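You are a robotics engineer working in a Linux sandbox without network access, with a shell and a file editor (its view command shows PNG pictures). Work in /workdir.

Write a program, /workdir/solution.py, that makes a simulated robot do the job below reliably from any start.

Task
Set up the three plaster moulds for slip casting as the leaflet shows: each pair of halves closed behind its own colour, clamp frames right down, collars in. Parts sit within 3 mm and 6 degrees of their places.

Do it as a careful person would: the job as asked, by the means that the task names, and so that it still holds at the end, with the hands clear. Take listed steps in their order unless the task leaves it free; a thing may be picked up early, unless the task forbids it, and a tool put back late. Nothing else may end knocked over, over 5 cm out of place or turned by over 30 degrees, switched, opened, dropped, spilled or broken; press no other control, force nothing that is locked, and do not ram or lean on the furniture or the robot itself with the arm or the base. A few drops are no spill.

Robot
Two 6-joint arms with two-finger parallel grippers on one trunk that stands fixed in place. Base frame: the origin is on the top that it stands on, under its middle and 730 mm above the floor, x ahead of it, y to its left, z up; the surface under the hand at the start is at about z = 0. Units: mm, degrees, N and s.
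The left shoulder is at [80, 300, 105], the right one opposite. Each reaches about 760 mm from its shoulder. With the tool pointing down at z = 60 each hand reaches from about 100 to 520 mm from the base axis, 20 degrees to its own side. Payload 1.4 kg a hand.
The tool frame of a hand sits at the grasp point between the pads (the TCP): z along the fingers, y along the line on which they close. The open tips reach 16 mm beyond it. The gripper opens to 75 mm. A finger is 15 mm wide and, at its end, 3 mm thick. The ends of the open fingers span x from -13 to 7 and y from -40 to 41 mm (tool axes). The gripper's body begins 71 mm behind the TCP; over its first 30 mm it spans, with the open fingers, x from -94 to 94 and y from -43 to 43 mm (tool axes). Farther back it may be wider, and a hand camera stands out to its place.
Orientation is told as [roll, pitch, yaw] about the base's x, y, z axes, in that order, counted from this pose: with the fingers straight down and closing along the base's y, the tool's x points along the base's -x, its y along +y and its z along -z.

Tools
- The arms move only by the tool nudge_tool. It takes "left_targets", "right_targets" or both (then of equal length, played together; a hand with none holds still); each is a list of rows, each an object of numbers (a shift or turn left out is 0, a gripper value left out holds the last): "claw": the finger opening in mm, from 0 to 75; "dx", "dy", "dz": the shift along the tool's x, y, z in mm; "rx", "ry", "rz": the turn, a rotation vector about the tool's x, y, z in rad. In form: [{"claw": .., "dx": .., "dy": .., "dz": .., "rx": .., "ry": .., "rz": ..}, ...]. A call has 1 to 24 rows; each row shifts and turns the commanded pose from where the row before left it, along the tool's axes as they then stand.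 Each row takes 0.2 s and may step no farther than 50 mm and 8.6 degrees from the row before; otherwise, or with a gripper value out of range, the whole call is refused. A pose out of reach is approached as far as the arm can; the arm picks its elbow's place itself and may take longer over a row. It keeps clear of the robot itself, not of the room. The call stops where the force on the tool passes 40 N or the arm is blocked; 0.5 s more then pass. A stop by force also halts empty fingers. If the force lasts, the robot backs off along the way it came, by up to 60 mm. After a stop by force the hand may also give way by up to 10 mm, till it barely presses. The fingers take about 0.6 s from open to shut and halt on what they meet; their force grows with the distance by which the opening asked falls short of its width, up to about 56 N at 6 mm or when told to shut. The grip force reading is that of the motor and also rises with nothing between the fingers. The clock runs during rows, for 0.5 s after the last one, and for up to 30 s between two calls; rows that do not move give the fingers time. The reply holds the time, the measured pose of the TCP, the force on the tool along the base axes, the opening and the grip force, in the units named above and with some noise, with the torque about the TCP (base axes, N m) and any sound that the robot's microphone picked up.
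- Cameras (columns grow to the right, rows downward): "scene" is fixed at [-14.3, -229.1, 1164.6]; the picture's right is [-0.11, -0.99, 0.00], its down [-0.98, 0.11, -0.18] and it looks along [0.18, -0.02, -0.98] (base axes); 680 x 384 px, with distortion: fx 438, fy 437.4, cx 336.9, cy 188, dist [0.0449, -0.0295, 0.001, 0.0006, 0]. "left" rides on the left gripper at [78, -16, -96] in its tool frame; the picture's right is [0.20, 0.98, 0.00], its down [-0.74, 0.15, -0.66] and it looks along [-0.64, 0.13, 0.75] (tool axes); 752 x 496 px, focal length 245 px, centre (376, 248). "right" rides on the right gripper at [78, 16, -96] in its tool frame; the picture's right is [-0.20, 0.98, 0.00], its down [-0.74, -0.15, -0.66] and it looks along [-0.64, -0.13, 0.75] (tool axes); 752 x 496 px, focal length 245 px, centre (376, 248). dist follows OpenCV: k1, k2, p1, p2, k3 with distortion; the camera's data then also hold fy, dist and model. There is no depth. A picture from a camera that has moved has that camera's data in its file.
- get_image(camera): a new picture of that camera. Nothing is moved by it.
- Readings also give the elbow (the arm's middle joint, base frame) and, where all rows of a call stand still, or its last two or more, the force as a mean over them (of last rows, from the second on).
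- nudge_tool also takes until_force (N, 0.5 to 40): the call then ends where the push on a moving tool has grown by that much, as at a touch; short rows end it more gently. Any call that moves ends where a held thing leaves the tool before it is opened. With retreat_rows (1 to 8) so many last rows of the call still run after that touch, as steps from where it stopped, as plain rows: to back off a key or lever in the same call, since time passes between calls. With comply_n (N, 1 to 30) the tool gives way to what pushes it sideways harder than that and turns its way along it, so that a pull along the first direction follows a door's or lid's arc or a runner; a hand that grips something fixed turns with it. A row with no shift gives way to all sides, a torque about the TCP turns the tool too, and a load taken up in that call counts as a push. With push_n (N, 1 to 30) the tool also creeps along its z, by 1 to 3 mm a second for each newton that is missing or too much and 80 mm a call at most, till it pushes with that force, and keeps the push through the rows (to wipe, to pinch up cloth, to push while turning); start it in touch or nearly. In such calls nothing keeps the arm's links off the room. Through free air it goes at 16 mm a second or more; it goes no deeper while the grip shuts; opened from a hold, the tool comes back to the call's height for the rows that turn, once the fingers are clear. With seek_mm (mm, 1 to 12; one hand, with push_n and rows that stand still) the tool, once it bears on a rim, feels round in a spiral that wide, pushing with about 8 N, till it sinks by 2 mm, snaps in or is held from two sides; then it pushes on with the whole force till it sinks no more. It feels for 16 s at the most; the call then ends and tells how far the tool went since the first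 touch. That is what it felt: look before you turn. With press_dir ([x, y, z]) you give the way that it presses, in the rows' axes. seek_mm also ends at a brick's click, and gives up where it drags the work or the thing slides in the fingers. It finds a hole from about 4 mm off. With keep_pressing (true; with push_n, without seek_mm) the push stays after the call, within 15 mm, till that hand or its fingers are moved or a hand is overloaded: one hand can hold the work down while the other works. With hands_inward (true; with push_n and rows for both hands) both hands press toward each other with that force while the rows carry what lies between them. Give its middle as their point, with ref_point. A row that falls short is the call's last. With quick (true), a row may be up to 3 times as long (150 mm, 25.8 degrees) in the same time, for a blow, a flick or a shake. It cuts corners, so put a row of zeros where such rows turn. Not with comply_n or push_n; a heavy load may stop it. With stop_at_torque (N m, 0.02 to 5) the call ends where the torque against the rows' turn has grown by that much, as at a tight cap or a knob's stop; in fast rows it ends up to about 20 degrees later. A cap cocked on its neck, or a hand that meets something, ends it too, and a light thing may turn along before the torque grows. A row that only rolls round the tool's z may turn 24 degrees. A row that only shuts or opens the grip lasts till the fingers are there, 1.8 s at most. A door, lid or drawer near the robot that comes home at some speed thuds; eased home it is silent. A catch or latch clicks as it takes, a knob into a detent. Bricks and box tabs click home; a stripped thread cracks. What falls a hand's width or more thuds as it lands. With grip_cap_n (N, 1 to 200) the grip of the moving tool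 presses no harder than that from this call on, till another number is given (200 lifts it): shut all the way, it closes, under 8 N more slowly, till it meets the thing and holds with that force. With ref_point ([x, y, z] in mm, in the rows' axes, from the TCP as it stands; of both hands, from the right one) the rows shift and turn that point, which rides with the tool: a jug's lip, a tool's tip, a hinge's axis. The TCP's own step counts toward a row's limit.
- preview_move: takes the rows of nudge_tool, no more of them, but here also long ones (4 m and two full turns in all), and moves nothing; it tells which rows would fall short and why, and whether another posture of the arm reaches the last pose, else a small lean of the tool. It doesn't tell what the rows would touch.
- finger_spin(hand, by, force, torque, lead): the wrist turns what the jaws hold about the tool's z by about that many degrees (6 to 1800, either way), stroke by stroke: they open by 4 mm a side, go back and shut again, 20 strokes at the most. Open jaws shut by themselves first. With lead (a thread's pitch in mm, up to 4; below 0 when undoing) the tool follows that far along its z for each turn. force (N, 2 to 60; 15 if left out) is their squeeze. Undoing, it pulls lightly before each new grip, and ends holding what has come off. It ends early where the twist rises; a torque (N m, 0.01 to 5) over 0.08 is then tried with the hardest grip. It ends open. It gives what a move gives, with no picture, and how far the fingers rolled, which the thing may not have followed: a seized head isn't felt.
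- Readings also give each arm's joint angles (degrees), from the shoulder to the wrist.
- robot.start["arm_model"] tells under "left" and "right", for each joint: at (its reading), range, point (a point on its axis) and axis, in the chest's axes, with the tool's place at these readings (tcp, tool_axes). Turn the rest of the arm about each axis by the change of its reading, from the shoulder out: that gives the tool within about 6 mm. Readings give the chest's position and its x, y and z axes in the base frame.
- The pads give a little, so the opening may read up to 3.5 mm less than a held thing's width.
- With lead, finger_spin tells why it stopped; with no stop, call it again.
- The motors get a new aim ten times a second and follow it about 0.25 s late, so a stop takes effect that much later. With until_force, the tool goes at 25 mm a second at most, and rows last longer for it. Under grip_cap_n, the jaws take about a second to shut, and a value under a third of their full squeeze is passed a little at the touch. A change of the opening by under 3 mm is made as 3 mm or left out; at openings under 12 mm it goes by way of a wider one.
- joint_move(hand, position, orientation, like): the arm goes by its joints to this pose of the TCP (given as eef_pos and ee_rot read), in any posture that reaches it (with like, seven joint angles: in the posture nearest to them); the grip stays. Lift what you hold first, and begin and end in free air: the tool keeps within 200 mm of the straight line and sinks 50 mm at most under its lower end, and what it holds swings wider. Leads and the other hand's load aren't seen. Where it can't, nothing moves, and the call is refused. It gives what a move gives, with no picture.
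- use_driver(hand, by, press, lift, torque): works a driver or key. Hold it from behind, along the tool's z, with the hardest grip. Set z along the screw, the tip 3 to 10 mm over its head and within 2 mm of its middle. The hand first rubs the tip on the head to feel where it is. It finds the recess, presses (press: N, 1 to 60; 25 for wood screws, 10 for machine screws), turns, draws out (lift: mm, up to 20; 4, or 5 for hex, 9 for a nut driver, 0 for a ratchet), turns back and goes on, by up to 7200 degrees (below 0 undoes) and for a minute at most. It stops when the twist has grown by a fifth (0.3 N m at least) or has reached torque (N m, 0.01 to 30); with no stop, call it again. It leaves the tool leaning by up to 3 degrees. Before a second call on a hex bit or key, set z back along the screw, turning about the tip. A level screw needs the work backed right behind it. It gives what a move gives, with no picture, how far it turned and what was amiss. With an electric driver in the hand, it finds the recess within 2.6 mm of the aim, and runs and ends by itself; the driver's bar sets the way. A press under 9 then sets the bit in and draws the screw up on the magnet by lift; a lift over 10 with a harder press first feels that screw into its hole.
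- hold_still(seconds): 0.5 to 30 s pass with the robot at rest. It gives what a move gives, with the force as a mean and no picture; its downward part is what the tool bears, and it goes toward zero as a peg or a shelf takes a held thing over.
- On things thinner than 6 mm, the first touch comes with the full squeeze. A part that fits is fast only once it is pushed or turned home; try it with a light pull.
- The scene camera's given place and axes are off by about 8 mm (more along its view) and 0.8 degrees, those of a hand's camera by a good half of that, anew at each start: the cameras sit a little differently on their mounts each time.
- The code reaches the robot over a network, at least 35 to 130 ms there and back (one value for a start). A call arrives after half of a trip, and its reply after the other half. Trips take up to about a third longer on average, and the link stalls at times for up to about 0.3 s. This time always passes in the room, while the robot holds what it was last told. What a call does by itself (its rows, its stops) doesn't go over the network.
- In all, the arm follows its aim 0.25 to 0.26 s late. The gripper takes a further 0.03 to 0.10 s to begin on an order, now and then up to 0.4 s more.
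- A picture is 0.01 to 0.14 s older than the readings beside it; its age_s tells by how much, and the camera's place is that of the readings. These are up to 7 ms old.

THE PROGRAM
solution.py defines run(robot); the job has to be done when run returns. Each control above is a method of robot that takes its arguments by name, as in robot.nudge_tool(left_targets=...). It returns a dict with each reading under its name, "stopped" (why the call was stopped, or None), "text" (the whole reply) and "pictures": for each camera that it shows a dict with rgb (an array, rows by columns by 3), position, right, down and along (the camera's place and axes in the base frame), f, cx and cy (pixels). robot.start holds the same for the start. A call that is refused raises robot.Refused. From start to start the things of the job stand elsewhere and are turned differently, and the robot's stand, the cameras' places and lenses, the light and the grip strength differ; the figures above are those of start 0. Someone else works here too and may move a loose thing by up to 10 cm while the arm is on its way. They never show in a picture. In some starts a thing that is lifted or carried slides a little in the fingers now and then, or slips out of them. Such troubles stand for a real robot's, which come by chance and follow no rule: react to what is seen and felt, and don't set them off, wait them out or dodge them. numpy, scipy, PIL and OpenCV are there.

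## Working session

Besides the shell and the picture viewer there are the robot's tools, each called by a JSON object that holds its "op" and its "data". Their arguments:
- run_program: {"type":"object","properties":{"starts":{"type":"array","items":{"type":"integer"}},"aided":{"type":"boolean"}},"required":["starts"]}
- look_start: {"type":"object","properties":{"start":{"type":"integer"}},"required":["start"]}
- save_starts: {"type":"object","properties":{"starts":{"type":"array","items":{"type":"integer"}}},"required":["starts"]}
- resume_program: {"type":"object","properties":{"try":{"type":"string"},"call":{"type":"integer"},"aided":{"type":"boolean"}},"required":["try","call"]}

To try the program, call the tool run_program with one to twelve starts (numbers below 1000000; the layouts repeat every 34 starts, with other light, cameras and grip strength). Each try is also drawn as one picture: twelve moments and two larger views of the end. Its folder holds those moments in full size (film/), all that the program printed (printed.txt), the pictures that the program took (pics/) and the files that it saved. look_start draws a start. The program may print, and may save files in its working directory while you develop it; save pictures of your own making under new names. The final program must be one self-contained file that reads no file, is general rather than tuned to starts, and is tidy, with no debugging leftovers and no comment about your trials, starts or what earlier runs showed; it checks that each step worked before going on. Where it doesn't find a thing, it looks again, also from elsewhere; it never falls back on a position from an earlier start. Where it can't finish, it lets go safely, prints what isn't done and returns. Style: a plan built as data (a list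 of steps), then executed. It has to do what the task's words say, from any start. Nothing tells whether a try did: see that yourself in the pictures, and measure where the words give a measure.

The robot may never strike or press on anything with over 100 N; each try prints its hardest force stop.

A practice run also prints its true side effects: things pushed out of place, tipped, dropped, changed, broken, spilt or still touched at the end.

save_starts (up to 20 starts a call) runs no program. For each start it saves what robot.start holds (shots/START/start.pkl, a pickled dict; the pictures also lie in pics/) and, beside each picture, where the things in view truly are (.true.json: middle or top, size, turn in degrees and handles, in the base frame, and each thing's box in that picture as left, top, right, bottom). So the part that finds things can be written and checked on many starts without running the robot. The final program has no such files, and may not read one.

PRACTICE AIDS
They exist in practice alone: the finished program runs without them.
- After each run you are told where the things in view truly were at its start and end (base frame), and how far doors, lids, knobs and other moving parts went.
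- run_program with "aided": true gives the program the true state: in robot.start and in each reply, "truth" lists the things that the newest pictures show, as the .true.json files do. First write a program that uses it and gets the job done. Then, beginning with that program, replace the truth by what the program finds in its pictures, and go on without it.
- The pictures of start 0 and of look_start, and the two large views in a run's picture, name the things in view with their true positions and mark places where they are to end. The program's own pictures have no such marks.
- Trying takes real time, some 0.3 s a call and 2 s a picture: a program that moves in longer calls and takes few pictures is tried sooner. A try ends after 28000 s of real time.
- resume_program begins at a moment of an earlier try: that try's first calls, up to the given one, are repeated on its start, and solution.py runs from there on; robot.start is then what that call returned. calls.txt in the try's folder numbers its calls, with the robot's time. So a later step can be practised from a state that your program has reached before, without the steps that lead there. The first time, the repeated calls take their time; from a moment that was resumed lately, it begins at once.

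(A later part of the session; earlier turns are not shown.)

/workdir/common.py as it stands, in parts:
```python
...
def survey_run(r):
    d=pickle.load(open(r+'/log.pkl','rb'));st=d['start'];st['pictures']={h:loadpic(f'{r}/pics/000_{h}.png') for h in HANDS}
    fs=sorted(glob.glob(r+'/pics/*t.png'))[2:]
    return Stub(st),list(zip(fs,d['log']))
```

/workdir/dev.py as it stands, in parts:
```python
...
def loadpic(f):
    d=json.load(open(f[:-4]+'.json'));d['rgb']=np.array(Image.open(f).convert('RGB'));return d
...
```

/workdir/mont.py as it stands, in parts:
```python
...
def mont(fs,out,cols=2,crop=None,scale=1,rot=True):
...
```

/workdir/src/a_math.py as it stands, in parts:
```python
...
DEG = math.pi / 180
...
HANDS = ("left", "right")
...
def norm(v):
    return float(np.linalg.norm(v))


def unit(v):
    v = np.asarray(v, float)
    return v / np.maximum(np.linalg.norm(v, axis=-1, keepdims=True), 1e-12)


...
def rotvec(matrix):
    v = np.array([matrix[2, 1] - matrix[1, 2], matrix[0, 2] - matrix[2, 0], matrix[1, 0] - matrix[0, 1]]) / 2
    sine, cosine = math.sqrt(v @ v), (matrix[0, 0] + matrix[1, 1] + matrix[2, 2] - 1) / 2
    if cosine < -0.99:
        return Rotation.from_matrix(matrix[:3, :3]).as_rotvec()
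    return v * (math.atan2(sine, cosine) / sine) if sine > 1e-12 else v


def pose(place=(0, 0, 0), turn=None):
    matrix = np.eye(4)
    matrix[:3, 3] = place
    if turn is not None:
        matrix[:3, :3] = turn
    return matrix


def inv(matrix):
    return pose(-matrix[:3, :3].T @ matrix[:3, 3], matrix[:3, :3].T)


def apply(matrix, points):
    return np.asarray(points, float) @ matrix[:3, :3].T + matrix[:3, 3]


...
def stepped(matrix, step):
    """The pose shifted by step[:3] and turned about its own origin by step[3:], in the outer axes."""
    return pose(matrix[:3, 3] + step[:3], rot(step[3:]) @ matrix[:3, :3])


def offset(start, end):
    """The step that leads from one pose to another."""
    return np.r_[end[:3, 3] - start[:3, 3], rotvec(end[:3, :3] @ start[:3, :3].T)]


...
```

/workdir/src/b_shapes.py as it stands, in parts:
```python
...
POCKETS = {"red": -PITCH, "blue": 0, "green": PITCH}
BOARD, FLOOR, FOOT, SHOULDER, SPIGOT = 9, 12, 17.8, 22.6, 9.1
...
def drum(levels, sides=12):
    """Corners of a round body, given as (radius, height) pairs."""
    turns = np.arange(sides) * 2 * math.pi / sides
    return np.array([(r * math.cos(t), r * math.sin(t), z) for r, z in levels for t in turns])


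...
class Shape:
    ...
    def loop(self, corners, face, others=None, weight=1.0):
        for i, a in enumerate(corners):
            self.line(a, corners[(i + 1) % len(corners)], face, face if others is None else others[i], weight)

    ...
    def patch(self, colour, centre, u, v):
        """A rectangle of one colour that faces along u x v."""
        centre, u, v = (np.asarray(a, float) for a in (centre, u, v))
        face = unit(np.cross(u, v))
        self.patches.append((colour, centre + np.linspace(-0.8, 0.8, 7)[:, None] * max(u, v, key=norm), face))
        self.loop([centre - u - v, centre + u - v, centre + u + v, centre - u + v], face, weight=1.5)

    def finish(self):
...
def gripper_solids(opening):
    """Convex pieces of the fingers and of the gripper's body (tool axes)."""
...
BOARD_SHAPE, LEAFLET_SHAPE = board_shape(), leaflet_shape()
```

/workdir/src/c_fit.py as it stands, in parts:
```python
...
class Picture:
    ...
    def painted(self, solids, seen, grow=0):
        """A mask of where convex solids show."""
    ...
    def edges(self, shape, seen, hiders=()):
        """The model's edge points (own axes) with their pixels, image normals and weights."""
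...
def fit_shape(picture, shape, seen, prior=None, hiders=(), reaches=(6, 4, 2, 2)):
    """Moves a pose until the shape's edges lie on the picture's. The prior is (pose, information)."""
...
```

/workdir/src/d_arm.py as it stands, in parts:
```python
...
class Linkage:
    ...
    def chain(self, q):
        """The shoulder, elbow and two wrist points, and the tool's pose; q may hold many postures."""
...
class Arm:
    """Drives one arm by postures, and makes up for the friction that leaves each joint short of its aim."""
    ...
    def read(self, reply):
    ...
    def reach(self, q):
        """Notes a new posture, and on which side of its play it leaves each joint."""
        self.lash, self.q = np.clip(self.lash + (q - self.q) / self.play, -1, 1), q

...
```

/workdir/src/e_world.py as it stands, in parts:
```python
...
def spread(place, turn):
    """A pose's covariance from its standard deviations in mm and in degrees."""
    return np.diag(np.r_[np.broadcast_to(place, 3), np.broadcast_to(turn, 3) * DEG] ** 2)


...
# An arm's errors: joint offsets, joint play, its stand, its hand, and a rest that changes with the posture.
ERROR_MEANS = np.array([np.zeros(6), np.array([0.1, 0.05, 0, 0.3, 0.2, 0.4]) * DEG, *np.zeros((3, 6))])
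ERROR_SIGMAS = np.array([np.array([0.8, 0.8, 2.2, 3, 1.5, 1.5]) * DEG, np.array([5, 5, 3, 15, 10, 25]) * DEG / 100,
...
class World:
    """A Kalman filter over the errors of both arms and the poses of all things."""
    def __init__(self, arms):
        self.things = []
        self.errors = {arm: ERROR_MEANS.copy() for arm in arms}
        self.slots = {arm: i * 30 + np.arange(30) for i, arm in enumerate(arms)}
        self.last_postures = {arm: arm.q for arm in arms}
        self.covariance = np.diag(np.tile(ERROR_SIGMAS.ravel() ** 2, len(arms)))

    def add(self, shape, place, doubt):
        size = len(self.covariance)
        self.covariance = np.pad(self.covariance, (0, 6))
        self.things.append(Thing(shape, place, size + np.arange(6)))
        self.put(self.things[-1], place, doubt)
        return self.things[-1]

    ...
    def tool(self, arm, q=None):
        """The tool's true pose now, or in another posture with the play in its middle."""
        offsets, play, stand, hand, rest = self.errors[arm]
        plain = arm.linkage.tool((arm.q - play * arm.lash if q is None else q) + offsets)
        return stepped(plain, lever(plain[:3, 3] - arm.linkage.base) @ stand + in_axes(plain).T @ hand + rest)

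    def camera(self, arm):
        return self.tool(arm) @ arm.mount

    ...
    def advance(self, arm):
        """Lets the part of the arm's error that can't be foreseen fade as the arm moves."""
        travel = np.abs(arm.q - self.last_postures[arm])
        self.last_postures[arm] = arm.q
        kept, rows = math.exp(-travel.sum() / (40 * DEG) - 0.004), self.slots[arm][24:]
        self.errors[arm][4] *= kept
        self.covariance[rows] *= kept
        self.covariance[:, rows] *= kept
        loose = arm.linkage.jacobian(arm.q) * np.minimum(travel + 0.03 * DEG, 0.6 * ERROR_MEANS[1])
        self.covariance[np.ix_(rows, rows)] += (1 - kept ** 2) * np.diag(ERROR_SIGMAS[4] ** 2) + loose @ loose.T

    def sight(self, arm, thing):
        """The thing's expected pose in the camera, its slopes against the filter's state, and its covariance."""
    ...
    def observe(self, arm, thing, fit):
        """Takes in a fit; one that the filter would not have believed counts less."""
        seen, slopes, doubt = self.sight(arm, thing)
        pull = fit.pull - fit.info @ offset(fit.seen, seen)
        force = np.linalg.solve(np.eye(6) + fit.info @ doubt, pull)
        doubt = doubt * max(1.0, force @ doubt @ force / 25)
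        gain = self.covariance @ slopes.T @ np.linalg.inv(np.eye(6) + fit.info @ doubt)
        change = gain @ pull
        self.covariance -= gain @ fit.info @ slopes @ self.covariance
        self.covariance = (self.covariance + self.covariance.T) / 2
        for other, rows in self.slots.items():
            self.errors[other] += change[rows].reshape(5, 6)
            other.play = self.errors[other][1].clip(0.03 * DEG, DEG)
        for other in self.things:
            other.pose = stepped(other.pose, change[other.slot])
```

```bash
cd /workdir && cat dev.py common.py mont.py x_survey.py t_world.py tab.py
```

```text
import glob,json,os,pickle,time
from PIL import Image
for _f in sorted(glob.glob('/workdir/src/*.py')): exec(compile(open(_f).read(),_f,'exec'))
np.set_printoptions(precision=2,suppress=True,linewidth=170)
def loadpic(f):
    d=json.load(open(f[:-4]+'.json'));d['rgb']=np.array(Image.open(f).convert('RGB'));return d
def overlay(pic,items,scale=4,r=None,size=None):
    """items: (shape,seen). returns upright crop"""
    px=np.vstack([pic.edges(s,T)[1] for s,T in items])
    if r=='full': x0,y0,x1,y1=0,0,pic.size[0],pic.size[1]
    else:
        c=(px.min(0)+px.max(0))/2 if len(px) else pic.size/2
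        r=r or (int((px.max(0)-px.min(0)).max()/2+10) if len(px) else 100)
        x0,y0=(c-r).astype(int);x1,y1=x0+2*r,y0+2*r
        if size: scale=size/(2*r)
    im=np.array(Image.fromarray(pic.rgb).crop((x0,y0,x1,y1)).resize((round((x1-x0)*scale),round((y1-y0)*scale)),Image.BICUBIC))
    for p in px: cv2.circle(im,tuple(np.round(((p-(x0,y0)+0.5)*scale-0.5)*4).astype(int).tolist()),4 if scale>1.5 else 2,(0,255,255),-1,cv2.LINE_AA,2)
    return np.ascontiguousarray(im[::-1,::-1])
def sheet(ims,out,cols=4,labels=None):
    h=max(i.shape[0] for i in ims);w=max(i.shape[1] for i in ims)
    M=np.zeros((h*((len(ims)+cols-1)//cols),w*cols,3),np.uint8)
    for k,i in enumerate(ims):
        i=i.copy()
        if labels: cv2.putText(i,labels[k],(3,13),0,0.45,(0,255,0),1,cv2.LINE_AA)
        M[k//cols*h:k//cols*h+i.shape[0],k%cols*w:k%cols*w+i.shape[1]]=i
    Image.fromarray(M).save(out)
def truths(start):
    th={}
    for c in ['scene','left','right']:
        for t in json.load(open(f'/workdir/shots/{start%34}/pics/000_{c}.true.json'))['things']: th[(t['name'],tuple(t['centre']))]=t
    return list(th.values())
exec(open('/workdir/dev.py').read())
def mk(name):
    if 'half' in name: return HALF_SHAPES[{'short':'red','mediu':'green','tall ':'blue'}[name[:5]]]
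    return {'casting bed':BED_SHAPE,'mould foot':FOOT_SHAPE,'clamp frame':FRAME_SHAPE,'pouring collar':COLLAR_SHAPE,'mould parts board':BOARD_SHAPE}.get(name)
def tpose(t,s):
    c=s.centre.copy()
    if 'half' in t['name']: c[0]=-12.5
    R=rot(Z*(t['yaw']+(180 if 'half' in t['name'] else 90 if 'board' in t['name'] else 0))*DEG)
    return pose(np.array(t['centre'])-R@c,R)
class Stub:
    def __init__(s,start): s.start=start
def survey_run(r):
    d=pickle.load(open(r+'/log.pkl','rb'));st=d['start'];st['pictures']={h:loadpic(f'{r}/pics/000_{h}.png') for h in HANDS}
    fs=sorted(glob.glob(r+'/pics/*t.png'))[2:]
    return Stub(st),list(zip(fs,d['log']))
import sys,glob
from PIL import Image,ImageDraw
def mont(fs,out,cols=2,crop=None,scale=1,rot=True):
    ims=[]
    for f in fs:
        im=Image.open(f).convert('RGB')
        if rot and 'scene' not in f: im=im.rotate(180)
        if crop: im=im.crop(crop)
        if scale!=1: im=im.resize((int(im.width*scale),int(im.height*scale)),Image.LANCZOS)
        ImageDraw.Draw(im).text((3,3),f.split('/')[-1],fill=(0,255,0))
        ims.append(im)
    w=max(i.width for i in ims);h=max(i.height for i in ims)
    M=Image.new('RGB',(w*cols,h*((len(ims)+cols-1)//cols)))
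    for i,im in enumerate(ims): M.paste(im,((i%cols)*w,(i//cols)*h))
    M.save(out)
def crops(items,out,cols=4,size=380,rot=True):
    ims=[]
    for f,x,y,r in items:
        im=Image.open(f).convert('RGB')
        if rot and 'scene' not in f: im=im.rotate(180)
        im=im.crop((x-r,y-r,x+r,y+r)).resize((size,size),Image.BICUBIC)
        ImageDraw.Draw(im).text((3,3),'%s %d %d %d'%(f.split('/')[-1],x,y,r),fill=(0,255,0))
        ims.append(im)
    M=Image.new('RGB',(size*cols,size*((len(ims)+cols-1)//cols)))
    for i,im in enumerate(ims): M.paste(im,((i%cols)*size,(i//cols)*size))
    M.save(out)
import pickle
def run(robot):
    arms=[Arm(robot,h) for h in HANDS];log=[];ctl=[]
    def post(arm,sw,r,z,lean,roll):
        side=1 if arm.hand=='left' else -1
        R=turns(2,side*sw*DEG)@turns(1,-lean*DEG)@TOOL_DOWN
        q=arm.linkage.solve(pose(arm.linkage.base+turns(2,side*sw*DEG)@[r,0,z],R));q[5]=side*roll*DEG
        return q
    def pics():
        for a in arms:
            robot.get_image(camera=a.hand);log.append(dict(hand=a.hand,q=a.q.copy(),lash=a.lash.copy(),opening=a.opening))
    drive({a:[a.linkage.solve(shifted(a.linkage.tool(a.q),[0,0,0]))*[1,0,0,0,0,1]+post(a,0,300,205,14,0)*[0,1,1,1,1,0]] for a in arms})
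    for v in [(0,300,205,14,0),(0,170,200,14,0),(45,170,200,14,0),(90,170,200,14,0),(45,280,205,14,0),(45,260,205,14,110),(-10,280,205,14,70),(-40,280,205,14,0),(-45,170,200,14,0),(-90,170,200,14,0),(-45,230,205,14,-110)]:
        s=drive({a:[post(a,*v)] for a in arms},rest=1)
        if s: print(v,s)
        pics()
    rng=np.random.default_rng(1)
    drive({a:[post(a,-20,300,170,10,20)] for a in arms})
    def go(T,tag,wrist=False):
        P={}
        for a in arms:
            g=a.linkage.solve(T[a])
            if wrist:
                J=a.linkage.jacobian(a.q);e=offset(a.linkage.tool(a.q),T[a]);g=a.q.copy();g[3:]+=np.linalg.solve(J[[0,1,5],3:],e[[0,1,5]])
            P[a]=[g]
        b={a:a.q for a in arms};drive(P)
        for a in arms: ctl.append(dict(tag=tag,hand=a.hand,e=offset(T[a],a.linkage.tool(a.q)),dq=a.q-P[a][0],want=P[a][0]-b[a],lag=a.aim-a.q,drag=a.drag.copy()))
    for k in range(8):
        T={a:stepped(a.linkage.tool(post(a,-20,300,160,10,20)),rng.normal(size=6)*[20,20,3,.03,.03,.2]) for a in arms}
        go({a:shifted(T[a],[0,0,15]) for a in arms},'far');go(T,'down')
        T={a:stepped(T[a],rng.normal(size=6)*[2,2,1,.01,.01,.02]) for a in arms};go(T,'corr')
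        go(T,'fine%d'%(k%2),k%2);go(T,'finer%d'%(k%2),k%2)
        T={a:shifted(a.linkage.tool(a.q),[0,0,-3]) for a in arms};go(T,'ins3')
        T={a:shifted(T[a],[0,0,-6]) for a in arms};go(T,'ins9')
    pickle.dump(dict(log=log,ctl=ctl,start={k:v for k,v in robot.start.items() if k!='pictures'}),open('log.pkl','wb'))
exec(open('common.py').read())
out={}
for r in sorted(glob.glob('runs/009*')):
    st=int(r.split('start')[1]);rb,pl=survey_run(r);arms={h:Arm(rb,h) for h in HANDS};W=World(list(arms.values()));t0=time.time()
    th=[t for t in truths(st) if mk(t['name']) and t['tilt']<20]
    for t in th: W.add(mk(t['name']),tpose(t,mk(t['name'])),spread(3,(8,8,3)) if t['tilt'] else spread(.4,(.1,.1,.4)))
    cams=[];sup=[]
    for f,e in pl:
        a=arms[e['hand']];a.reach(e['q']);W.advance(a);pic=Picture(loadpic(f));pic.free=~pic.painted(gripper_solids(75),inv(a.mount),3)
        cam=W.camera(a)
        for t in sorted(W.things,key=lambda t:(t.shape.radius>100,norm(t.centre-cam[:3,3]))):
            seen,_,doubt=W.sight(a,t)
            if t.shape.radius<100 and norm(seen[:3,3])>520: continue
            hid=[(o.shape,inv(W.camera(a))@o.pose) for o in W.things if o is not t and o.shape is not BOARD_SHAPE and norm(o.centre-t.centre)<o.shape.radius+t.shape.radius+40]
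            if pic.edges(t.shape,seen,hid)[3].sum()<30: continue
            ft=track(pic,t.shape,seen,doubt,hid);sup.append((t.shape.name,ft.support))
            if ft.support>0.6: W.observe(a,t,ft)
        cams.append((f,e['hand'],W.camera(a),a.mount))
    print(st,'%.0fs'%(time.time()-t0),{n:np.percentile([s for m,s in sup if m.endswith(n)],[10,50]).round(2).tolist() for n in('half','foot','frame','collar','bed','board') if any(m.endswith(n) for m,s in sup)})
    out[st]=dict(cams=cams,things=[(t.shape.name,t.pose) for t in W.things],errors={h:W.errors[a] for h,a in arms.items()})
pickle.dump(out,open('cams.pkl','wb'))
E=np.array([e for o in out.values() for e in o['errors'].values()]);sc=np.array([[57.3]*6]*2+[[1,1,1,57.3,57.3,57.3]]*3)
print(E.mean(0)*sc,E.std(0)*sc,sep='\n')
import json,glob
for i in range(34):
    th={}
    for c in ['scene','left','right']:
        for t in json.load(open(f'shots/{i}/pics/000_{c}.true.json'))['things']:
            th[(t['name'],tuple(t['centre']))]=t
    out=[]
    for k in sorted(th):
        t=th[k]
        n={'casting bed':'BED','mould foot':'F','short mould half':'S','medium mould half':'M','tall mould half':'T','clamp frame':'C','pouring collar':'P'}.get(t['name'],t['name'])
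        c=[int(x) for x in t['centre']]
        s=f"{n}({c[0]},{c[1]},{c[2]}"
        if n not in 'P': s+=f" y{int(t.get('yaw',999))}"
        if t.get('tilt',0)>0: s+=f" t{t['tilt']}"
        out.append(s+')')
    print(i,len(out),' '.join(out))
```

View /workdir/start0/pics/000_scene.png

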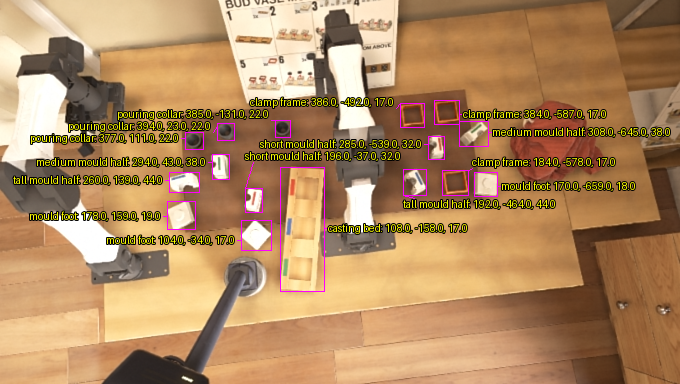

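```bash
cd /workdir && ls runs/009_start102 runs/009_start102/pics | head -70; ls shots/0 shots/0/pics; cat shots/0/pics/000_scene.true.json | head -c 3000
```

```text
runs/009_start102:
calls.txt
film
film.png
log.pkl
pics
printed.txt
solution.py

runs/009_start102/pics:
000_left.json
000_left.png
000_right.json
000_right.png
000_scene.json
000_scene.png
003_left.json
003_left.png
004_right.json
004_right.png
006_left.json
006_left.png
007_right.json
007_right.png
010_left.json
010_left.png
011_right.json
011_right.png
013_left.json
013_left.png
014_right.json
014_right.png
017_left.json
017_left.png
018_right.json
018_right.png
020_left.json
020_left.png
021_right.json
021_right.png
024_left.json
024_left.png
025_right.json
025_right.png
027_left.json
027_left.png
028_right.json
028_right.png
030_left.json
030_left.png
031_right.json
031_right.png
034_left.json
034_left.png
035_right.json
035_right.png
038_left.json
038_left.png
039_right.json
039_right.png
shots/0:
pics
start.pkl

shots/0/pics:
000_left.json
000_left.png
000_left.true.json
000_right.json
000_right.png
000_right.true.json
000_scene.json
000_scene.png
000_scene.true.json
{"time_s": 0.0, "things": [{"name": "casting bed", "centre": [108.0, -158.0, 17.0], "size": [320.0, 90.0, 18.0], "yaw": 169.0, "tilt": 3, "foot_top_z": [0.0, 34.0], "box": [280, 167, 324, 291]}, {"name": "mould foot", "centre": [104.0, -34.0, 17.0], "size": [56.0, 56.0, 23.0], "yaw": 43.0, "tilt": 8, "foot_top_z": [0.0, 34.0], "box": [241, 220, 271, 250]}, {"name": "short mould half", "centre": [196.0, -37.0, 32.0], "size": [31.0, 56.0, 46.0], "yaw": -105.0, "tilt": 0, "foot_top_z": [9.0, 55.0], "box": [245, 188, 262, 212]}, {"name": "short mould half", "centre": [285.0, -539.0, 32.0], "size": [31.0, 56.0, 46.0], "yaw": -91.0, "tilt":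 0, "foot_top_z": [9.0, 55.0], "box": [428, 136, 444, 159]}, {"name": "clamp frame", "centre": [184.0, -578.0, 17.0], "size": [58.0, 58.0, 16.0], "yaw": -91.0, "tilt": 0, "foot_top_z": [9.0, 25.0], "box": [442, 170, 468, 195]}, {"name": "pouring collar", "centre": [385.0, -131.0, 22.0], "size": [42.0, 42.0, 26.0], "yaw": 4.0, "tilt": 0, "foot_top_z": [9.0, 35.0], "box": [275, 120, 290, 137]}, {"name": "mould foot", "centre": [170.0, -659.0, 18.0], "size": [56.0, 56.0, 23.0], "yaw": 78.0, "tilt": 12, "foot_top_z": [0.0, 37.0], "box": [474, 172, 497, 196]}, {"name": "tall mould half", "centre": [192.0, -464.0, 44.0], "size": [31.0, 56.0, 70.0], "yaw": -72.0, "tilt": 0, "foot_top_z": [9.0, 79.0], "box": [403, 169, 426, 195]}, {"name": "tall mould half", "centre": [260.0, 139.0, 44.0], "size": [31.0, 56.0, 70.0], "yaw": 10.0, "tilt": 0, "foot_top_z": [9.0, 79.0], "box": [169, 172, 199, 192]}, {"name": "clamp frame", "centre": [386.0, -492.0, 17.0], "size": [58.0, 58.0, 16.0], "yaw": -91.0, "tilt": 0, "foot_top_z": [9.0, 25.0], "box": [400, 103, 424, 127]}, {"name": "pouring collar", "centre": [394.0, 23.0, 22.0], "size": [42.0, 42.0, 26.0], "yaw": -91.0, "tilt": 0, "foot_top_z": [9.0, 35.0], "box": [217, 123, 234, 140]}, {"name": "mould foot", "centre": [178.0, 159.0, 19.0], "size": [56.0, 56.0, 23.0], "yaw": 15.0, "tilt": 13, "foot_top_z": [0.0, 38.0], "box": [167, 201, 195, 229]}, {"name": "medium mould half", "centre": [308.0, -645.0, 38.0], "size": [31.0, 56.0, 58.0], "yaw": 33.0, "tilt": 0, "foot_top_z": [9.0, 67.0], "box": [459, 121, 488, 146]}, {"name": "medium mould half", "centre": [294.0, 43.0, 38.0], "size": [31.0, 56.0, 58.0], "yaw": -91.0, "tilt": 0, "foot_top_z": [9.0, 67.0], "box": [212, 154, 229, 179]}, {"name": "clamp frame", "centre": [384.0, -587.0, 17.0],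 "size": [58.0, 58.0, 16.0], "yaw": -91.0, "tilt": 0, "foot_top_z": [9.0, 25.0], "box": [434, 100, 459, 124]}, {"name": "pouring collar", "centre": [377.0, 111.0, 22.0], "size": [42.0, 42.0, 26.0], "yaw": -68.0, "tilt": 0, "foot_top_z": [9.0, 35.0], "box": [185, 132, 203, 149]}]}
```

```bash
cd /workdir && export OMP_NUM_THREADS=1 OPENBLAS_NUM_THREADS=1 && python -c "
from mont import *
fs=sorted(glob.glob('runs/009_start104/pics/*left.png'))
mont(fs,'v/a.png',cols=3,scale=0.7)
fs=sorted(glob.glob('runs/009_start104/pics/*right.png'))
mont(fs,'v/b.png',cols=3,scale=0.7)
"; python tab.py | sed -n 3p
```

```text
2 16 BED(243,45,18 y6) C(249,-345,17 y-90) C(449,-351,17 y-90) C(464,-271,17 y105) M(285,-447,29 y-127) M(552,382,15 y-164 t90) F(187,-245,21 y-116) F(197,329,21 y147) F(260,215,21 y141) P(446,345,22) P(450,259,22) P(469,107,22) S(166,159,29 y-57 t12) S(266,-266,32 y169) T(150,-375,39 y67 t10) T(334,425,14 y-113 t88)
```

View /workdir/v/a.png

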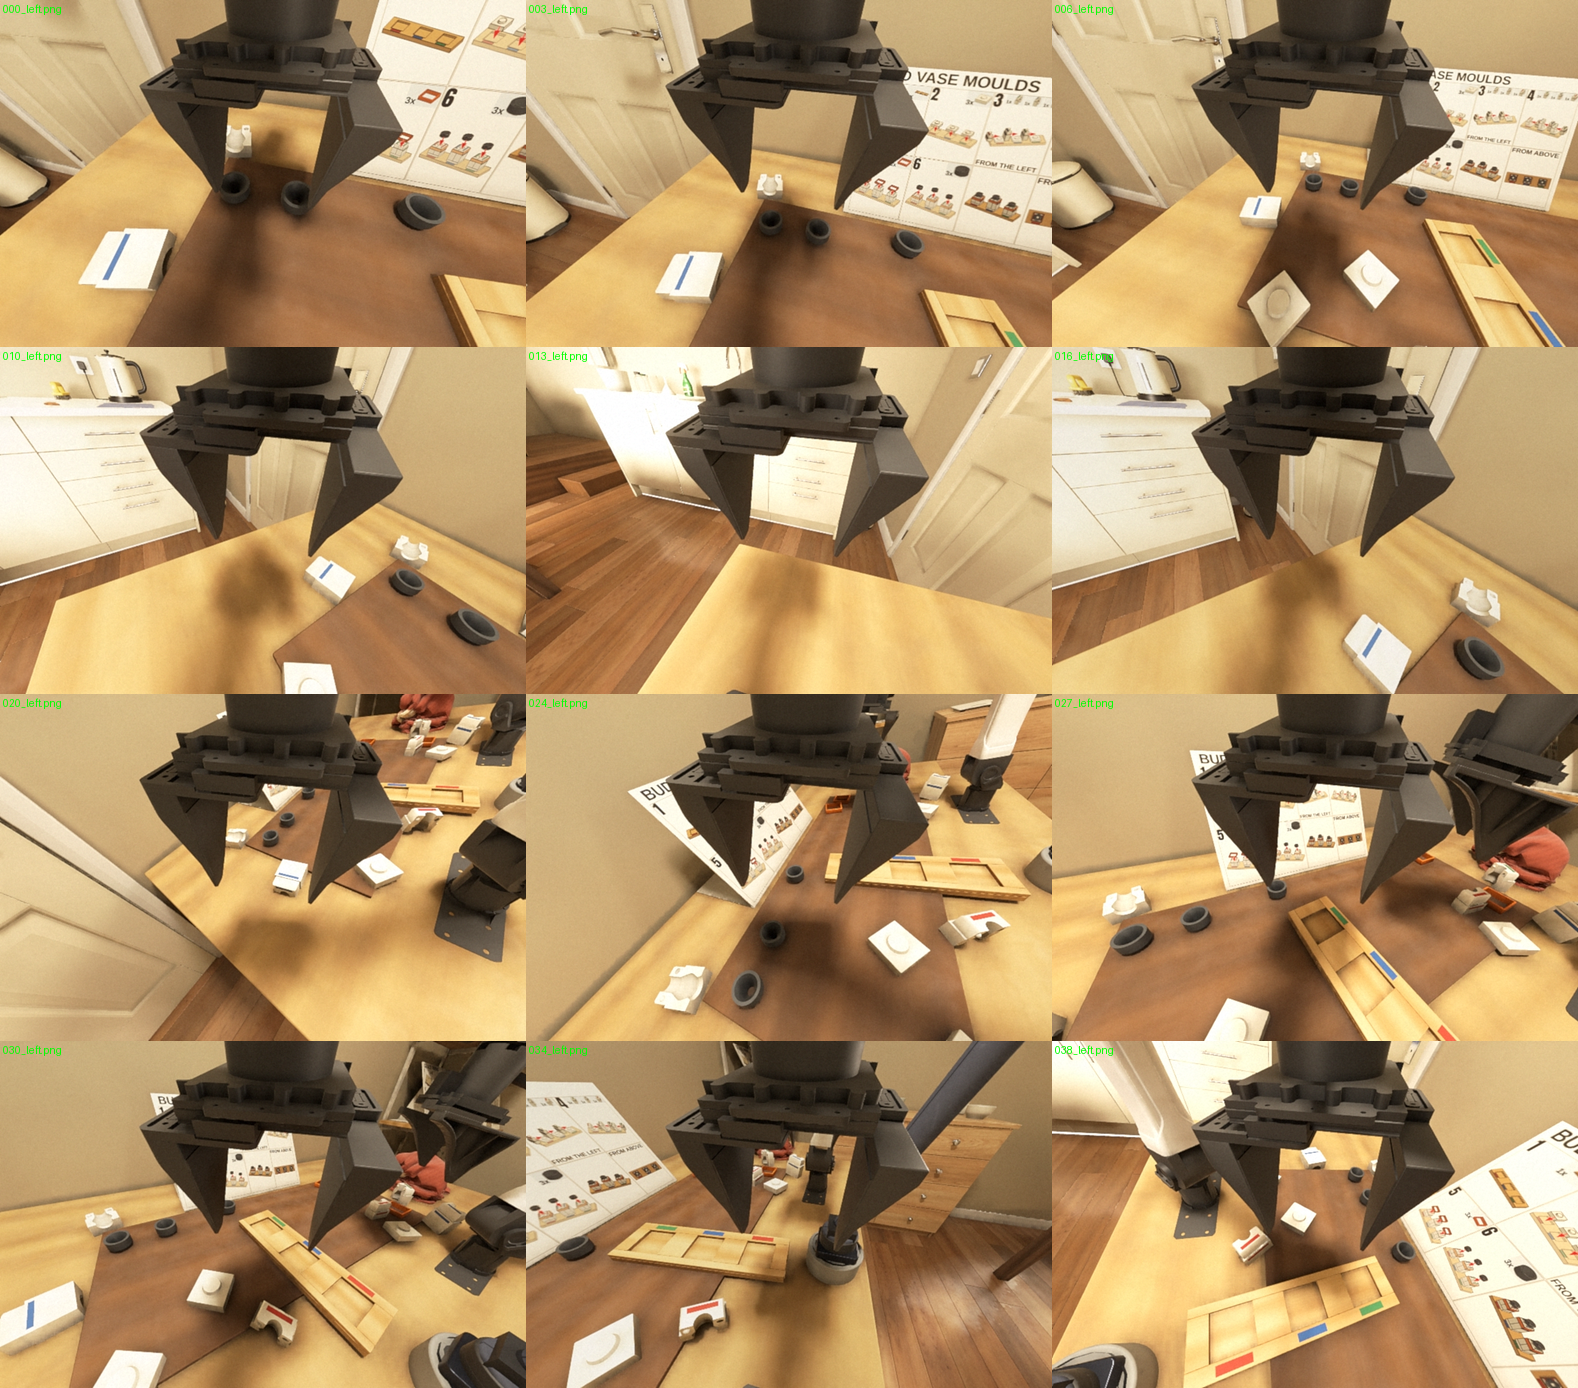

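View /workdir/v/b.png

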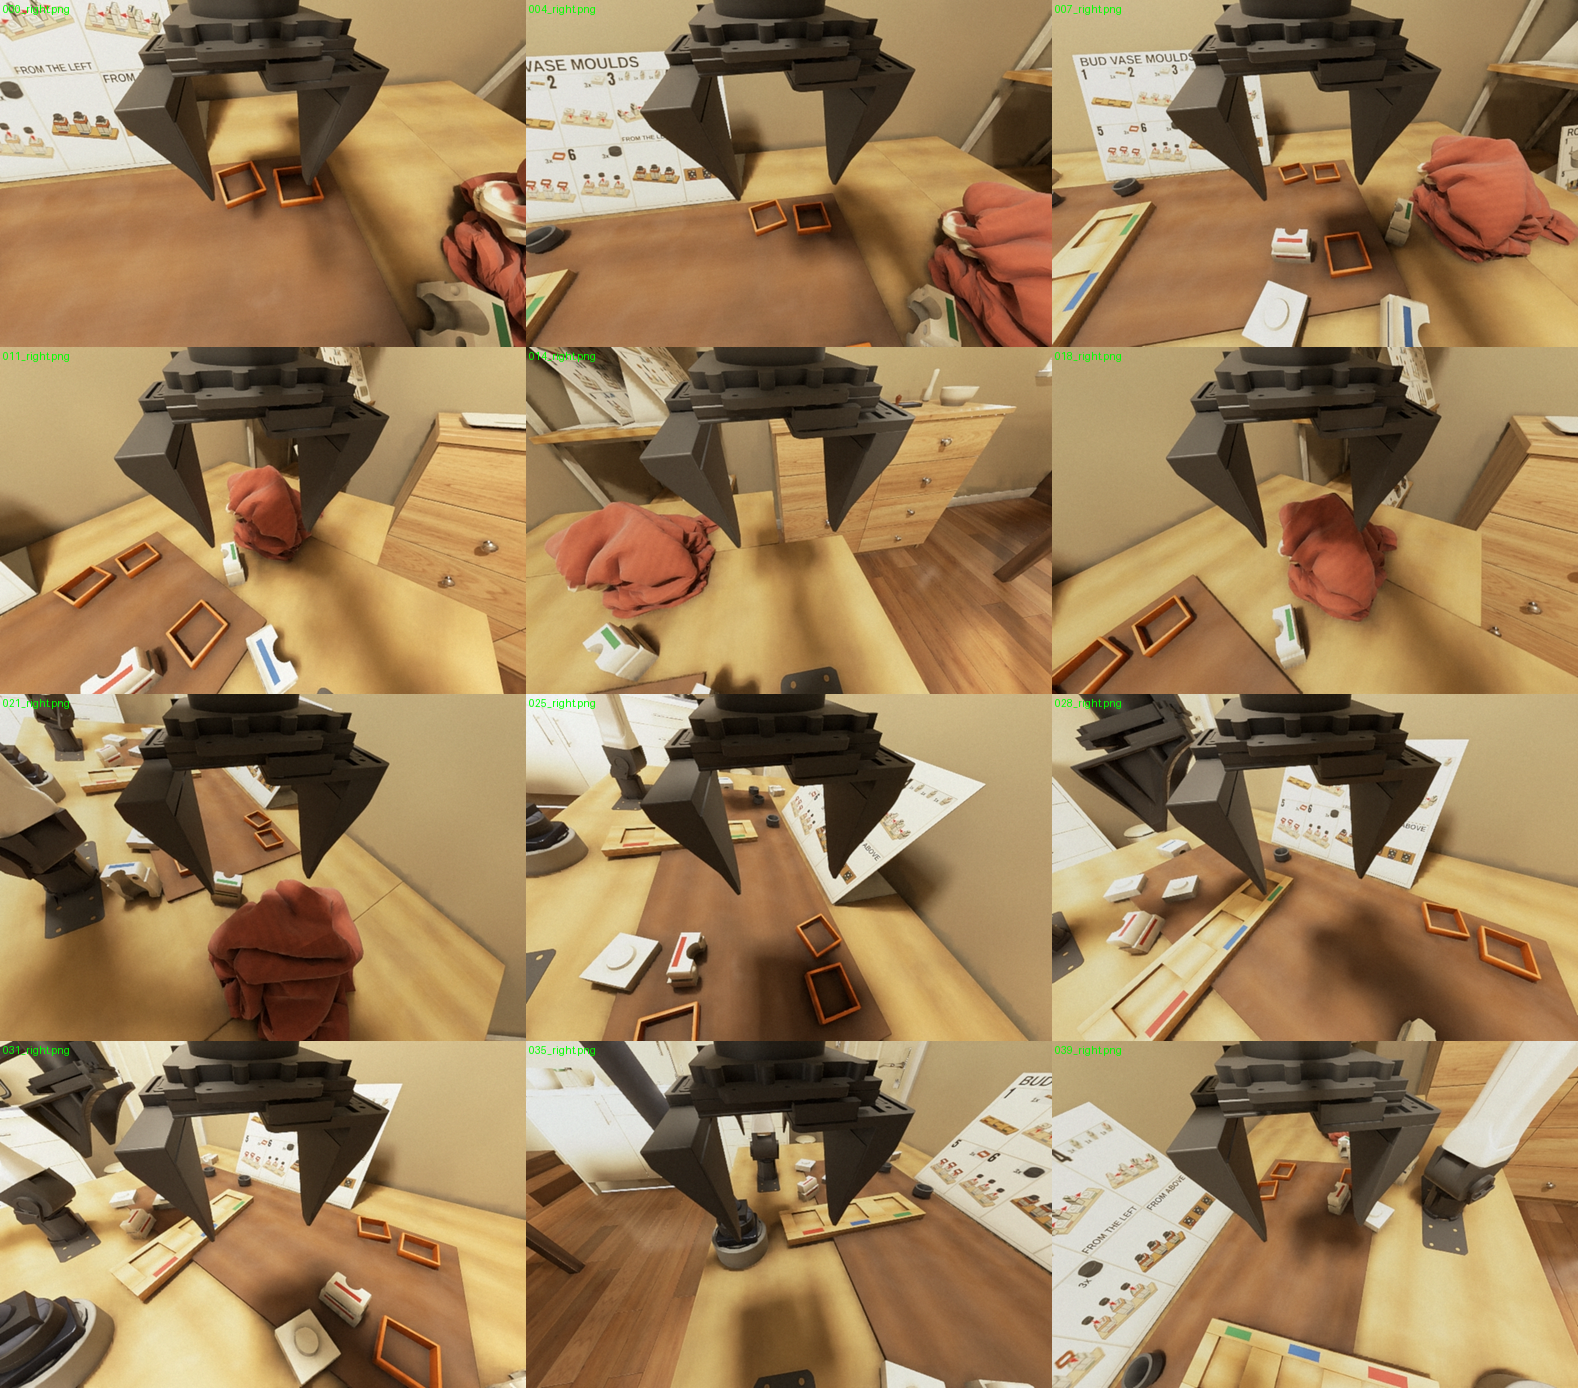

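```bash
cd /workdir && python - <<'E'
import re
s=open('src/e_world.py').read()
s=s.replace('''ERROR_MEANS = np.array([np.zeros(6), np.array([0.1, 0.05, 0, 0.3, 0.2, 0.4]) * DEG, *np.zeros((3, 6))])''',
'''ERROR_MEANS = np.array([np.array([0, 0.5, 0, 0, 0, 0]) * DEG, np.array([0.1, 0.05, 0, 0.2, 0.15, 0.25]) * DEG,
                        [0, 0, 0, 0, -0.8 * DEG, 0], [-1.5, 0, 0, 0, 0, 0], np.zeros(6)])''')
s=s.replace('''        self.things = []
        self.errors = {arm: ERROR_MEANS.copy() for arm in arms}
        self.slots = {arm: i * 30 + np.arange(30) for i, arm in enumerate(arms)}
        self.last_postures = {arm: arm.q for arm in arms}
''','''        self.arms, self.things = arms, []
        self.errors = {arm.hand: ERROR_MEANS.copy() for arm in arms}
        self.slots = {arm.hand: i * 30 + np.arange(30) for i, arm in enumerate(arms)}
        self.last_postures = {arm.hand: arm.q for arm in arms}
''')
s=s.replace('self.errors[arm]','self.errors[arm.hand]').replace('self.slots[arm]','self.slots[arm.hand]').replace('self.last_postures[arm]','self.last_postures[arm.hand]')
s=s.replace('''        for other, rows in self.slots.items():
            self.errors[other] += change[rows].reshape(5, 6)
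            other.play = self.errors[other][1].clip(0.03 * DEG, DEG)
''','''        for other in self.arms:
            self.errors[other.hand] += change[self.slots[other.hand]].reshape(5, 6)
            other.play = self.errors[other.hand][1].clip(0.03 * DEG, DEG)
''')
open('src/e_world.py','w').write(s)
E
cat > src/f_find.py <<'E'


# ---------------------------------------------------------------- finding things

CELL = 4.0
CORNER, EXTENT = np.array([-80.0, -840.0]), np.array([200, 420])
GRID = CORNER + CELL * np.moveaxis(np.indices(EXTENT), 0, -1)


def robot_solids(linkage, q):
    """Boxes around an arm's base and links."""
    points = linkage.chain(q)[0]
    knots = np.vstack([np.linspace(a, b, 4, endpoint=False) for a, b in zip(points, points[1:])] + [points[-1]])
    ball = drum([(22, -38), (42, -14), (42, 14), (22, 38)], 8)
    return [linkage.base + drum([(44, 0), (44, 70)])] + [np.vstack([a + ball, b + ball]) for a, b in zip(knots, knots[1:])]


TRUNK = [drum([(54, 0), (54, 45), (36, 115)])]


class View(Picture):
    """A hand camera's picture, with the state that the robot was in."""

    def __init__(self, arm, data, others=()):
        super().__init__(data)
        self.hand, self.linkage, self.mount, self.q, self.lash = arm.hand, arm.linkage, arm.mount, arm.q, arm.lash
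        self.free = ~self.painted(gripper_solids(arm.opening), inv(self.mount), 3)
        for other in others:
            self.free &= ~self.painted(robot_solids(other.linkage, other.q)[1:], inv(self.camera), 4)
            self.free &= ~self.painted(gripper_solids(other.opening), inv(self.camera) @ other.linkage.tool(other.q), 12)
        self.unexplained = self.free.copy()
        red, green, blue = np.moveaxis(np.log(self.smooth + 6), 2, 0)
        a, b, light = green - red, blue - green, self.smooth.max(2)
        grey = (b > -0.3) & (b < 0.1) & (a > -0.3) & (a < 0.08)
        self.colours = {"white": grey & (light > 90), "dark": grey & (light < 110),
                        "orange": (a < -0.45) & (b < -0.62), "red": (a < -0.55) & (b > -0.55),
                        "green": (a > 0.08) & (b < -0.15), "blue": (b > 0.1) & (a > 0.02),
                        "brown": (a < -0.27) & (a > -0.5) & (b < -0.28) & (a - b < 0.13),
                        "wood": (a > -0.4) & (b < -0.3) & (a - b > 0.15)}

    def from_above(self, image, height):
        """The image as it lies on a level plane, over the grid."""
        back = inv(self.camera)
        plane = np.column_stack([back[:3, 1] * CELL, back[:3, 0] * CELL, apply(back, [*CORNER, height])])
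        lens = np.array([[self.f, 0, self.middle[0]], [0, self.f, self.middle[1]], [0, 0, 1]])
        warped = cv2.warpPerspective(image.astype(np.uint8), lens @ plane, tuple(EXTENT[::-1].tolist()),
                                     flags=cv2.INTER_NEAREST | cv2.WARP_INVERSE_MAP)
        return warped * (GRID @ back[2, :2] + back[2, 2] * height + back[2, 3] > 20)

    def likeness(self, shape, fit, hiders=()):
        """How well edges and colours speak for a fit; about 1 for a plain view of the right thing."""
        open_ = self.free.copy()
        for other, seen in hiders:
            if norm(apply(seen, other.centre)) < norm(apply(fit.seen, shape.centre)):
                open_ &= ~self.painted(other.corners, seen)
        body, score = self.painted(shape.corners, fit.seen) & open_, 0.0
        for colour, corners, face in shape.patches:
            if (fit.seen[:3, :3] @ face) @ unit(apply(fit.seen, corners[0])) < -0.15:
                mark = self.painted([corners], fit.seen) & open_
                score += 8 * ((mark & self.colours[colour]).sum() - 0.45 * mark.sum())
                body &= ~self.painted([corners], fit.seen, 1)
        score += (body & self.colours[shape.colour]).sum() - 0.3 * body.sum()
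        if shape.colour == "white":
            score -= 5 * sum((body & self.colours[colour]).sum() for colour in POCKETS)
        area = (apply(fit.seen, shape.centre)[2] / self.f) ** 2 / (3 * shape.radius ** 2)
        return score * area + (fit.support - 0.5) * fit.length * shape.spacing / (3 * shape.radius)


def votes(views, image, height):
    """Over the grid: the share of the views, the near ones first, in which the image is set; and their weight."""
    total = weight = 0
    for view in views:
        nearness = 1 / (1 + (((GRID - view.camera[:2, 3]) ** 2).sum(2) / 280 ** 2) ** 2)
        total = total + nearness * view.from_above(image(view) & view.unexplained, height)
        weight = weight + nearness * view.from_above(view.unexplained, height)
    return (total / (weight + 0.15)).astype(np.float32), weight


def find_board(views):
    """A first guess of the board's pose."""
    share = votes(views, lambda v: v.colours["brown"], BOARD)[0] - votes(views, lambda v: v.colours["wood"], BOARD)[0]
    size = np.ptp(BOARD_SHAPE.outline[:, :2], axis=0) / CELL
    sums = cv2.blur(share, tuple(size[::-1].astype(int).tolist()), borderType=cv2.BORDER_CONSTANT)
    return pose([*GRID.reshape(-1, 2)[sums.argmax()], 0])


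def fit_board(view, seen, doubt):
    """Lays the board over the brown in a picture, then onto its edges."""
    rows, columns = np.nonzero(view.free[::9, ::9] & (view.colours["brown"] | view.colours["wood"])[::9, ::9])
    rays, signs = view.rays(9.0 * np.column_stack([columns, rows])), view.colours["brown"][9 * rows, 9 * columns] - 0.5
    chance, stiffness, half = np.random.default_rng(0), np.linalg.inv(doubt), BOARD_SHAPE.outline.max(0)[:2]

    def worth(step):
        back = inv(stepped(seen, step))
        ways = rays @ back[:3, :3].T
        hits = back[:2, 3] + ways[:, :2] * (back[2, 3] - BOARD) / np.maximum(-ways[:, 2:], 1e-6)
        return signs @ np.clip(0.5 + (half - np.abs(hits)).min(1) / 8, 0, 1) - step @ stiffness @ step / 2

    middle, scatter = np.zeros(6), doubt
    for _ in range(7):
        best = np.array(sorted(chance.multivariate_normal(middle, scatter, 120), key=worth)[-15:])
        middle, scatter = best.mean(0), 0.8 * np.cov(best.T) + 0.2 * scatter
    return fit_shape(view, BOARD_SHAPE, stepped(seen, middle), (seen, stiffness / 2), reaches=(6, 4, 3, 2, 2))
E
python - <<'E'
s=open('/workdir/src/b_shapes.py').read()
s=s.replace('''        self.patches.append((colour, centre + np.linspace(-0.8, 0.8, 7)[:, None] * max(u, v, key=norm), face))
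        self.loop([centre - u - v, centre + u - v, centre + u + v, centre - u + v], face, weight=1.5)
''','''        corners = np.array([centre - u - v, centre + u - v, centre + u + v, centre - u + v])
        self.patches.append((colour, corners, face))
        self.loop(corners, face, weight=1.5)
''')
open('/workdir/src/b_shapes.py','w').write(s)
E
cat > t_board.py <<'E'
exec(open('common.py').read())
import sys
ref=pickle.load(open('cams.pkl','rb'))
def load_survey(r):
    rb,pl=survey_run(r);arms={h:Arm(rb,h) for h in HANDS};W=World(list(arms.values()));views=[]
    for k in range(0,len(pl),2):
        for f,e in pl[k:k+2]: arms[e['hand']].reach(e['q'])
        for f,e in pl[k:k+2]:
            a=arms[e['hand']];views.append(View(a,loadpic(f),[o for o in arms.values() if o is not a]));views[-1].file=f
    return arms,W,views
if __name__=='__main__':
  for r in sorted(glob.glob('runs/009*')):
    st=int(r.split('start')[1]);t0=time.time();arms,W,views=load_survey(r)
    for v in views: v.camera=W.camera(v)
    g=find_board(views);tb=[p for n,p in ref[st]['things'] if n=='board']
    B=W.add(BOARD_SHAPE,g,spread((25,25,0.1),(0.05,0.05,2)));sup=[]
    for v in views:
        W.advance(v);seen,_,d=W.sight(v,B);ft=fit_board(v,seen,d);sup.append((round(ft.support*100),round(ft.length)))
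        if ft.support>0.5 and ft.length>20: W.observe(v,B,ft)
        v.camera=W.camera(v)
    err=np.array([offset(v.camera,c[2]) for v,c in zip(views,ref[st]['cams'])])
    print(st,'%.0fs'%(time.time()-t0),g[:2,3],B.pose[:2,3],np.round(rotvec(B.pose)[2]/DEG,1),tb and tb[0][:2,3],[s for s,l in sup])
    print('    ',np.linalg.norm(err[:,:3],axis=1).round().astype(int).tolist(),(np.linalg.norm(err[:,3:],axis=1)/DEG).round(1).max())
E
export OMP_NUM_THREADS=1 OPENBLAS_NUM_THREADS=1; python t_board.py
```

```text
102 5s [ 284. -240.] [ 291.88 -247.24] -0.4 [] [99, 90, 86, 92, 0, 89, 0, 77, 0, 91, 81, 83, 81, 78, 75, 86, 70, 73, 66, 63, 80, 85]
     [4, 7, 8, 10, 6, 7, 8, 9, 5, 9, 9, 10, 7, 6, 5, 4, 5, 3, 6, 1, 3, 4] 2.2
104 6s [360. -16.] [341.   -18.53] -0.3 [] [91, 89, 73, 66, 89, 82, 0, 62, 97, 96, 81, 83, 85, 86, 68, 66, 60, 57, 63, 57, 77, 81]
     [2, 8, 4, 16, 6, 11, 8, 12, 7, 10, 8, 13, 6, 11, 9, 8, 10, 8, 6, 6, 9, 8] 2.0
105 5s [328. 188.] [329.06 181.69] 0.7 [] [93, 78, 83, 78, 77, 0, 69, 0, 81, 0, 95, 72, 98, 83, 98, 87, 79, 75, 94, 84, 93, 91]
     [2, 3, 3, 8, 5, 7, 3, 5, 4, 6, 5, 4, 5, 2, 4, 4, 3, 5, 2, 5, 4, 3] 3.2
108 5s [368.  -4.] [343.8    0.19] -0.3 [] [70, 62, 82, 81, 77, 87, 0, 0, 99, 100, 88, 74, 59, 79, 64, 63, 61, 70, 69, 71, 76, 86]
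     [7, 3, 2, 7, 9, 9, 12, 10, 10, 10, 12, 12, 12, 13, 9, 9, 14, 11, 14, 9, 7, 6] 3.6
110 5s [300.  44.] [315.67  51.48] -0.3 [305.2   50.05] [51, 63, 76, 80, 73, 82, 0, 0, 99, 75, 82, 80, 59, 69, 71, 69, 68, 78, 69, 75, 83, 83]
     [10, 4, 9, 5, 14, 8, 15, 7, 13, 6, 15, 3, 14, 3, 23, 8, 19, 11, 15, 12, 17, 11] 4.0
112 5s [364.  -4.] [350.43  -1.19] -0.3 [] [61, 70, 65, 82, 77, 92, 0, 0, 92, 100, 87, 79, 85, 59, 59, 75, 66, 68, 76, 63, 81, 81]
     [2, 5, 5, 4, 5, 3, 6, 6, 5, 4, 7, 10, 6, 6, 7, 12, 4, 7, 2, 6, 4, 6] 2.2
116 5s [ 356. -192.] [ 355.21 -197.3 ] -0.1 [] [71, 81, 68, 77, 0, 72, 0, 78, 0, 65, 77, 73, 71, 59, 61, 75, 53, 58, 52, 56, 54, 68]
     [5, 6, 12, 5, 10, 6, 8, 6, 8, 8, 5, 5, 6, 11, 8, 11, 9, 8, 10, 10, 7, 4] 3.3
119 5s [368. 212.] [344.96 198.06] -0.0 [] [75, 61, 80, 70, 64, 57, 54, 0, 64, 0, 74, 67, 67, 67, 75, 80, 78, 71, 72, 67, 63, 77]
     [3, 7, 7, 4, 6, 6, 10, 8, 13, 7, 10, 12, 14, 11, 13, 9, 11, 10, 14, 10, 14, 8] 4.8
121 5s [352.   4.] [358.19   0.68] 0.1 [] [63, 65, 65, 72, 68, 94, 0, 0, 99, 100, 80, 92, 86, 94, 73, 69, 66, 72, 70, 77, 87, 92]
     [3, 9, 10, 5, 4, 1, 3, 2, 3, 3, 12, 5, 4, 2, 7, 2, 11, 5, 10, 4, 9, 3] 2.5
123 5s [324. 196.] [340.6  196.91] 0.4 [334.51 198.9 ] [93, 96, 89, 85, 72, 0, 65, 0, 87, 0, 81, 48, 85, 86, 93, 71, 74, 76, 67, 69, 76, 86]
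     [2, 4, 3, 8, 4, 7, 6, 7, 4, 7, 5, 8, 3, 3, 4, 5, 7, 5, 6, 5, 6, 5] 3.3
129 4s [364. 104.] [352.31  96.01] -0.8 [] [67, 62, 29, 71, 55, 100, 48, 0, 67, 83, 74, 77, 64, 59, 53, 72, 36, 62, 27, 60, 67, 57]
     [3, 3, 5, 7, 12, 3, 10, 5, 7, 3, 7, 6, 13, 8, 14, 12, 14, 9, 14, 7, 13, 6] 2.6
132 4s [ 348. -212.] [ 349.75 -211.59] -0.7 [] [91, 94, 55, 82, 0, 72, 0, 88, 0, 65, 96, 61, 87, 81, 82, 60, 65, 49, 64, 63, 85, 84]
     [3, 8, 3, 16, 10, 14, 15, 15, 13, 9, 19, 10, 8, 4, 6, 10, 8, 11, 13, 12, 5, 9] 3.4
```

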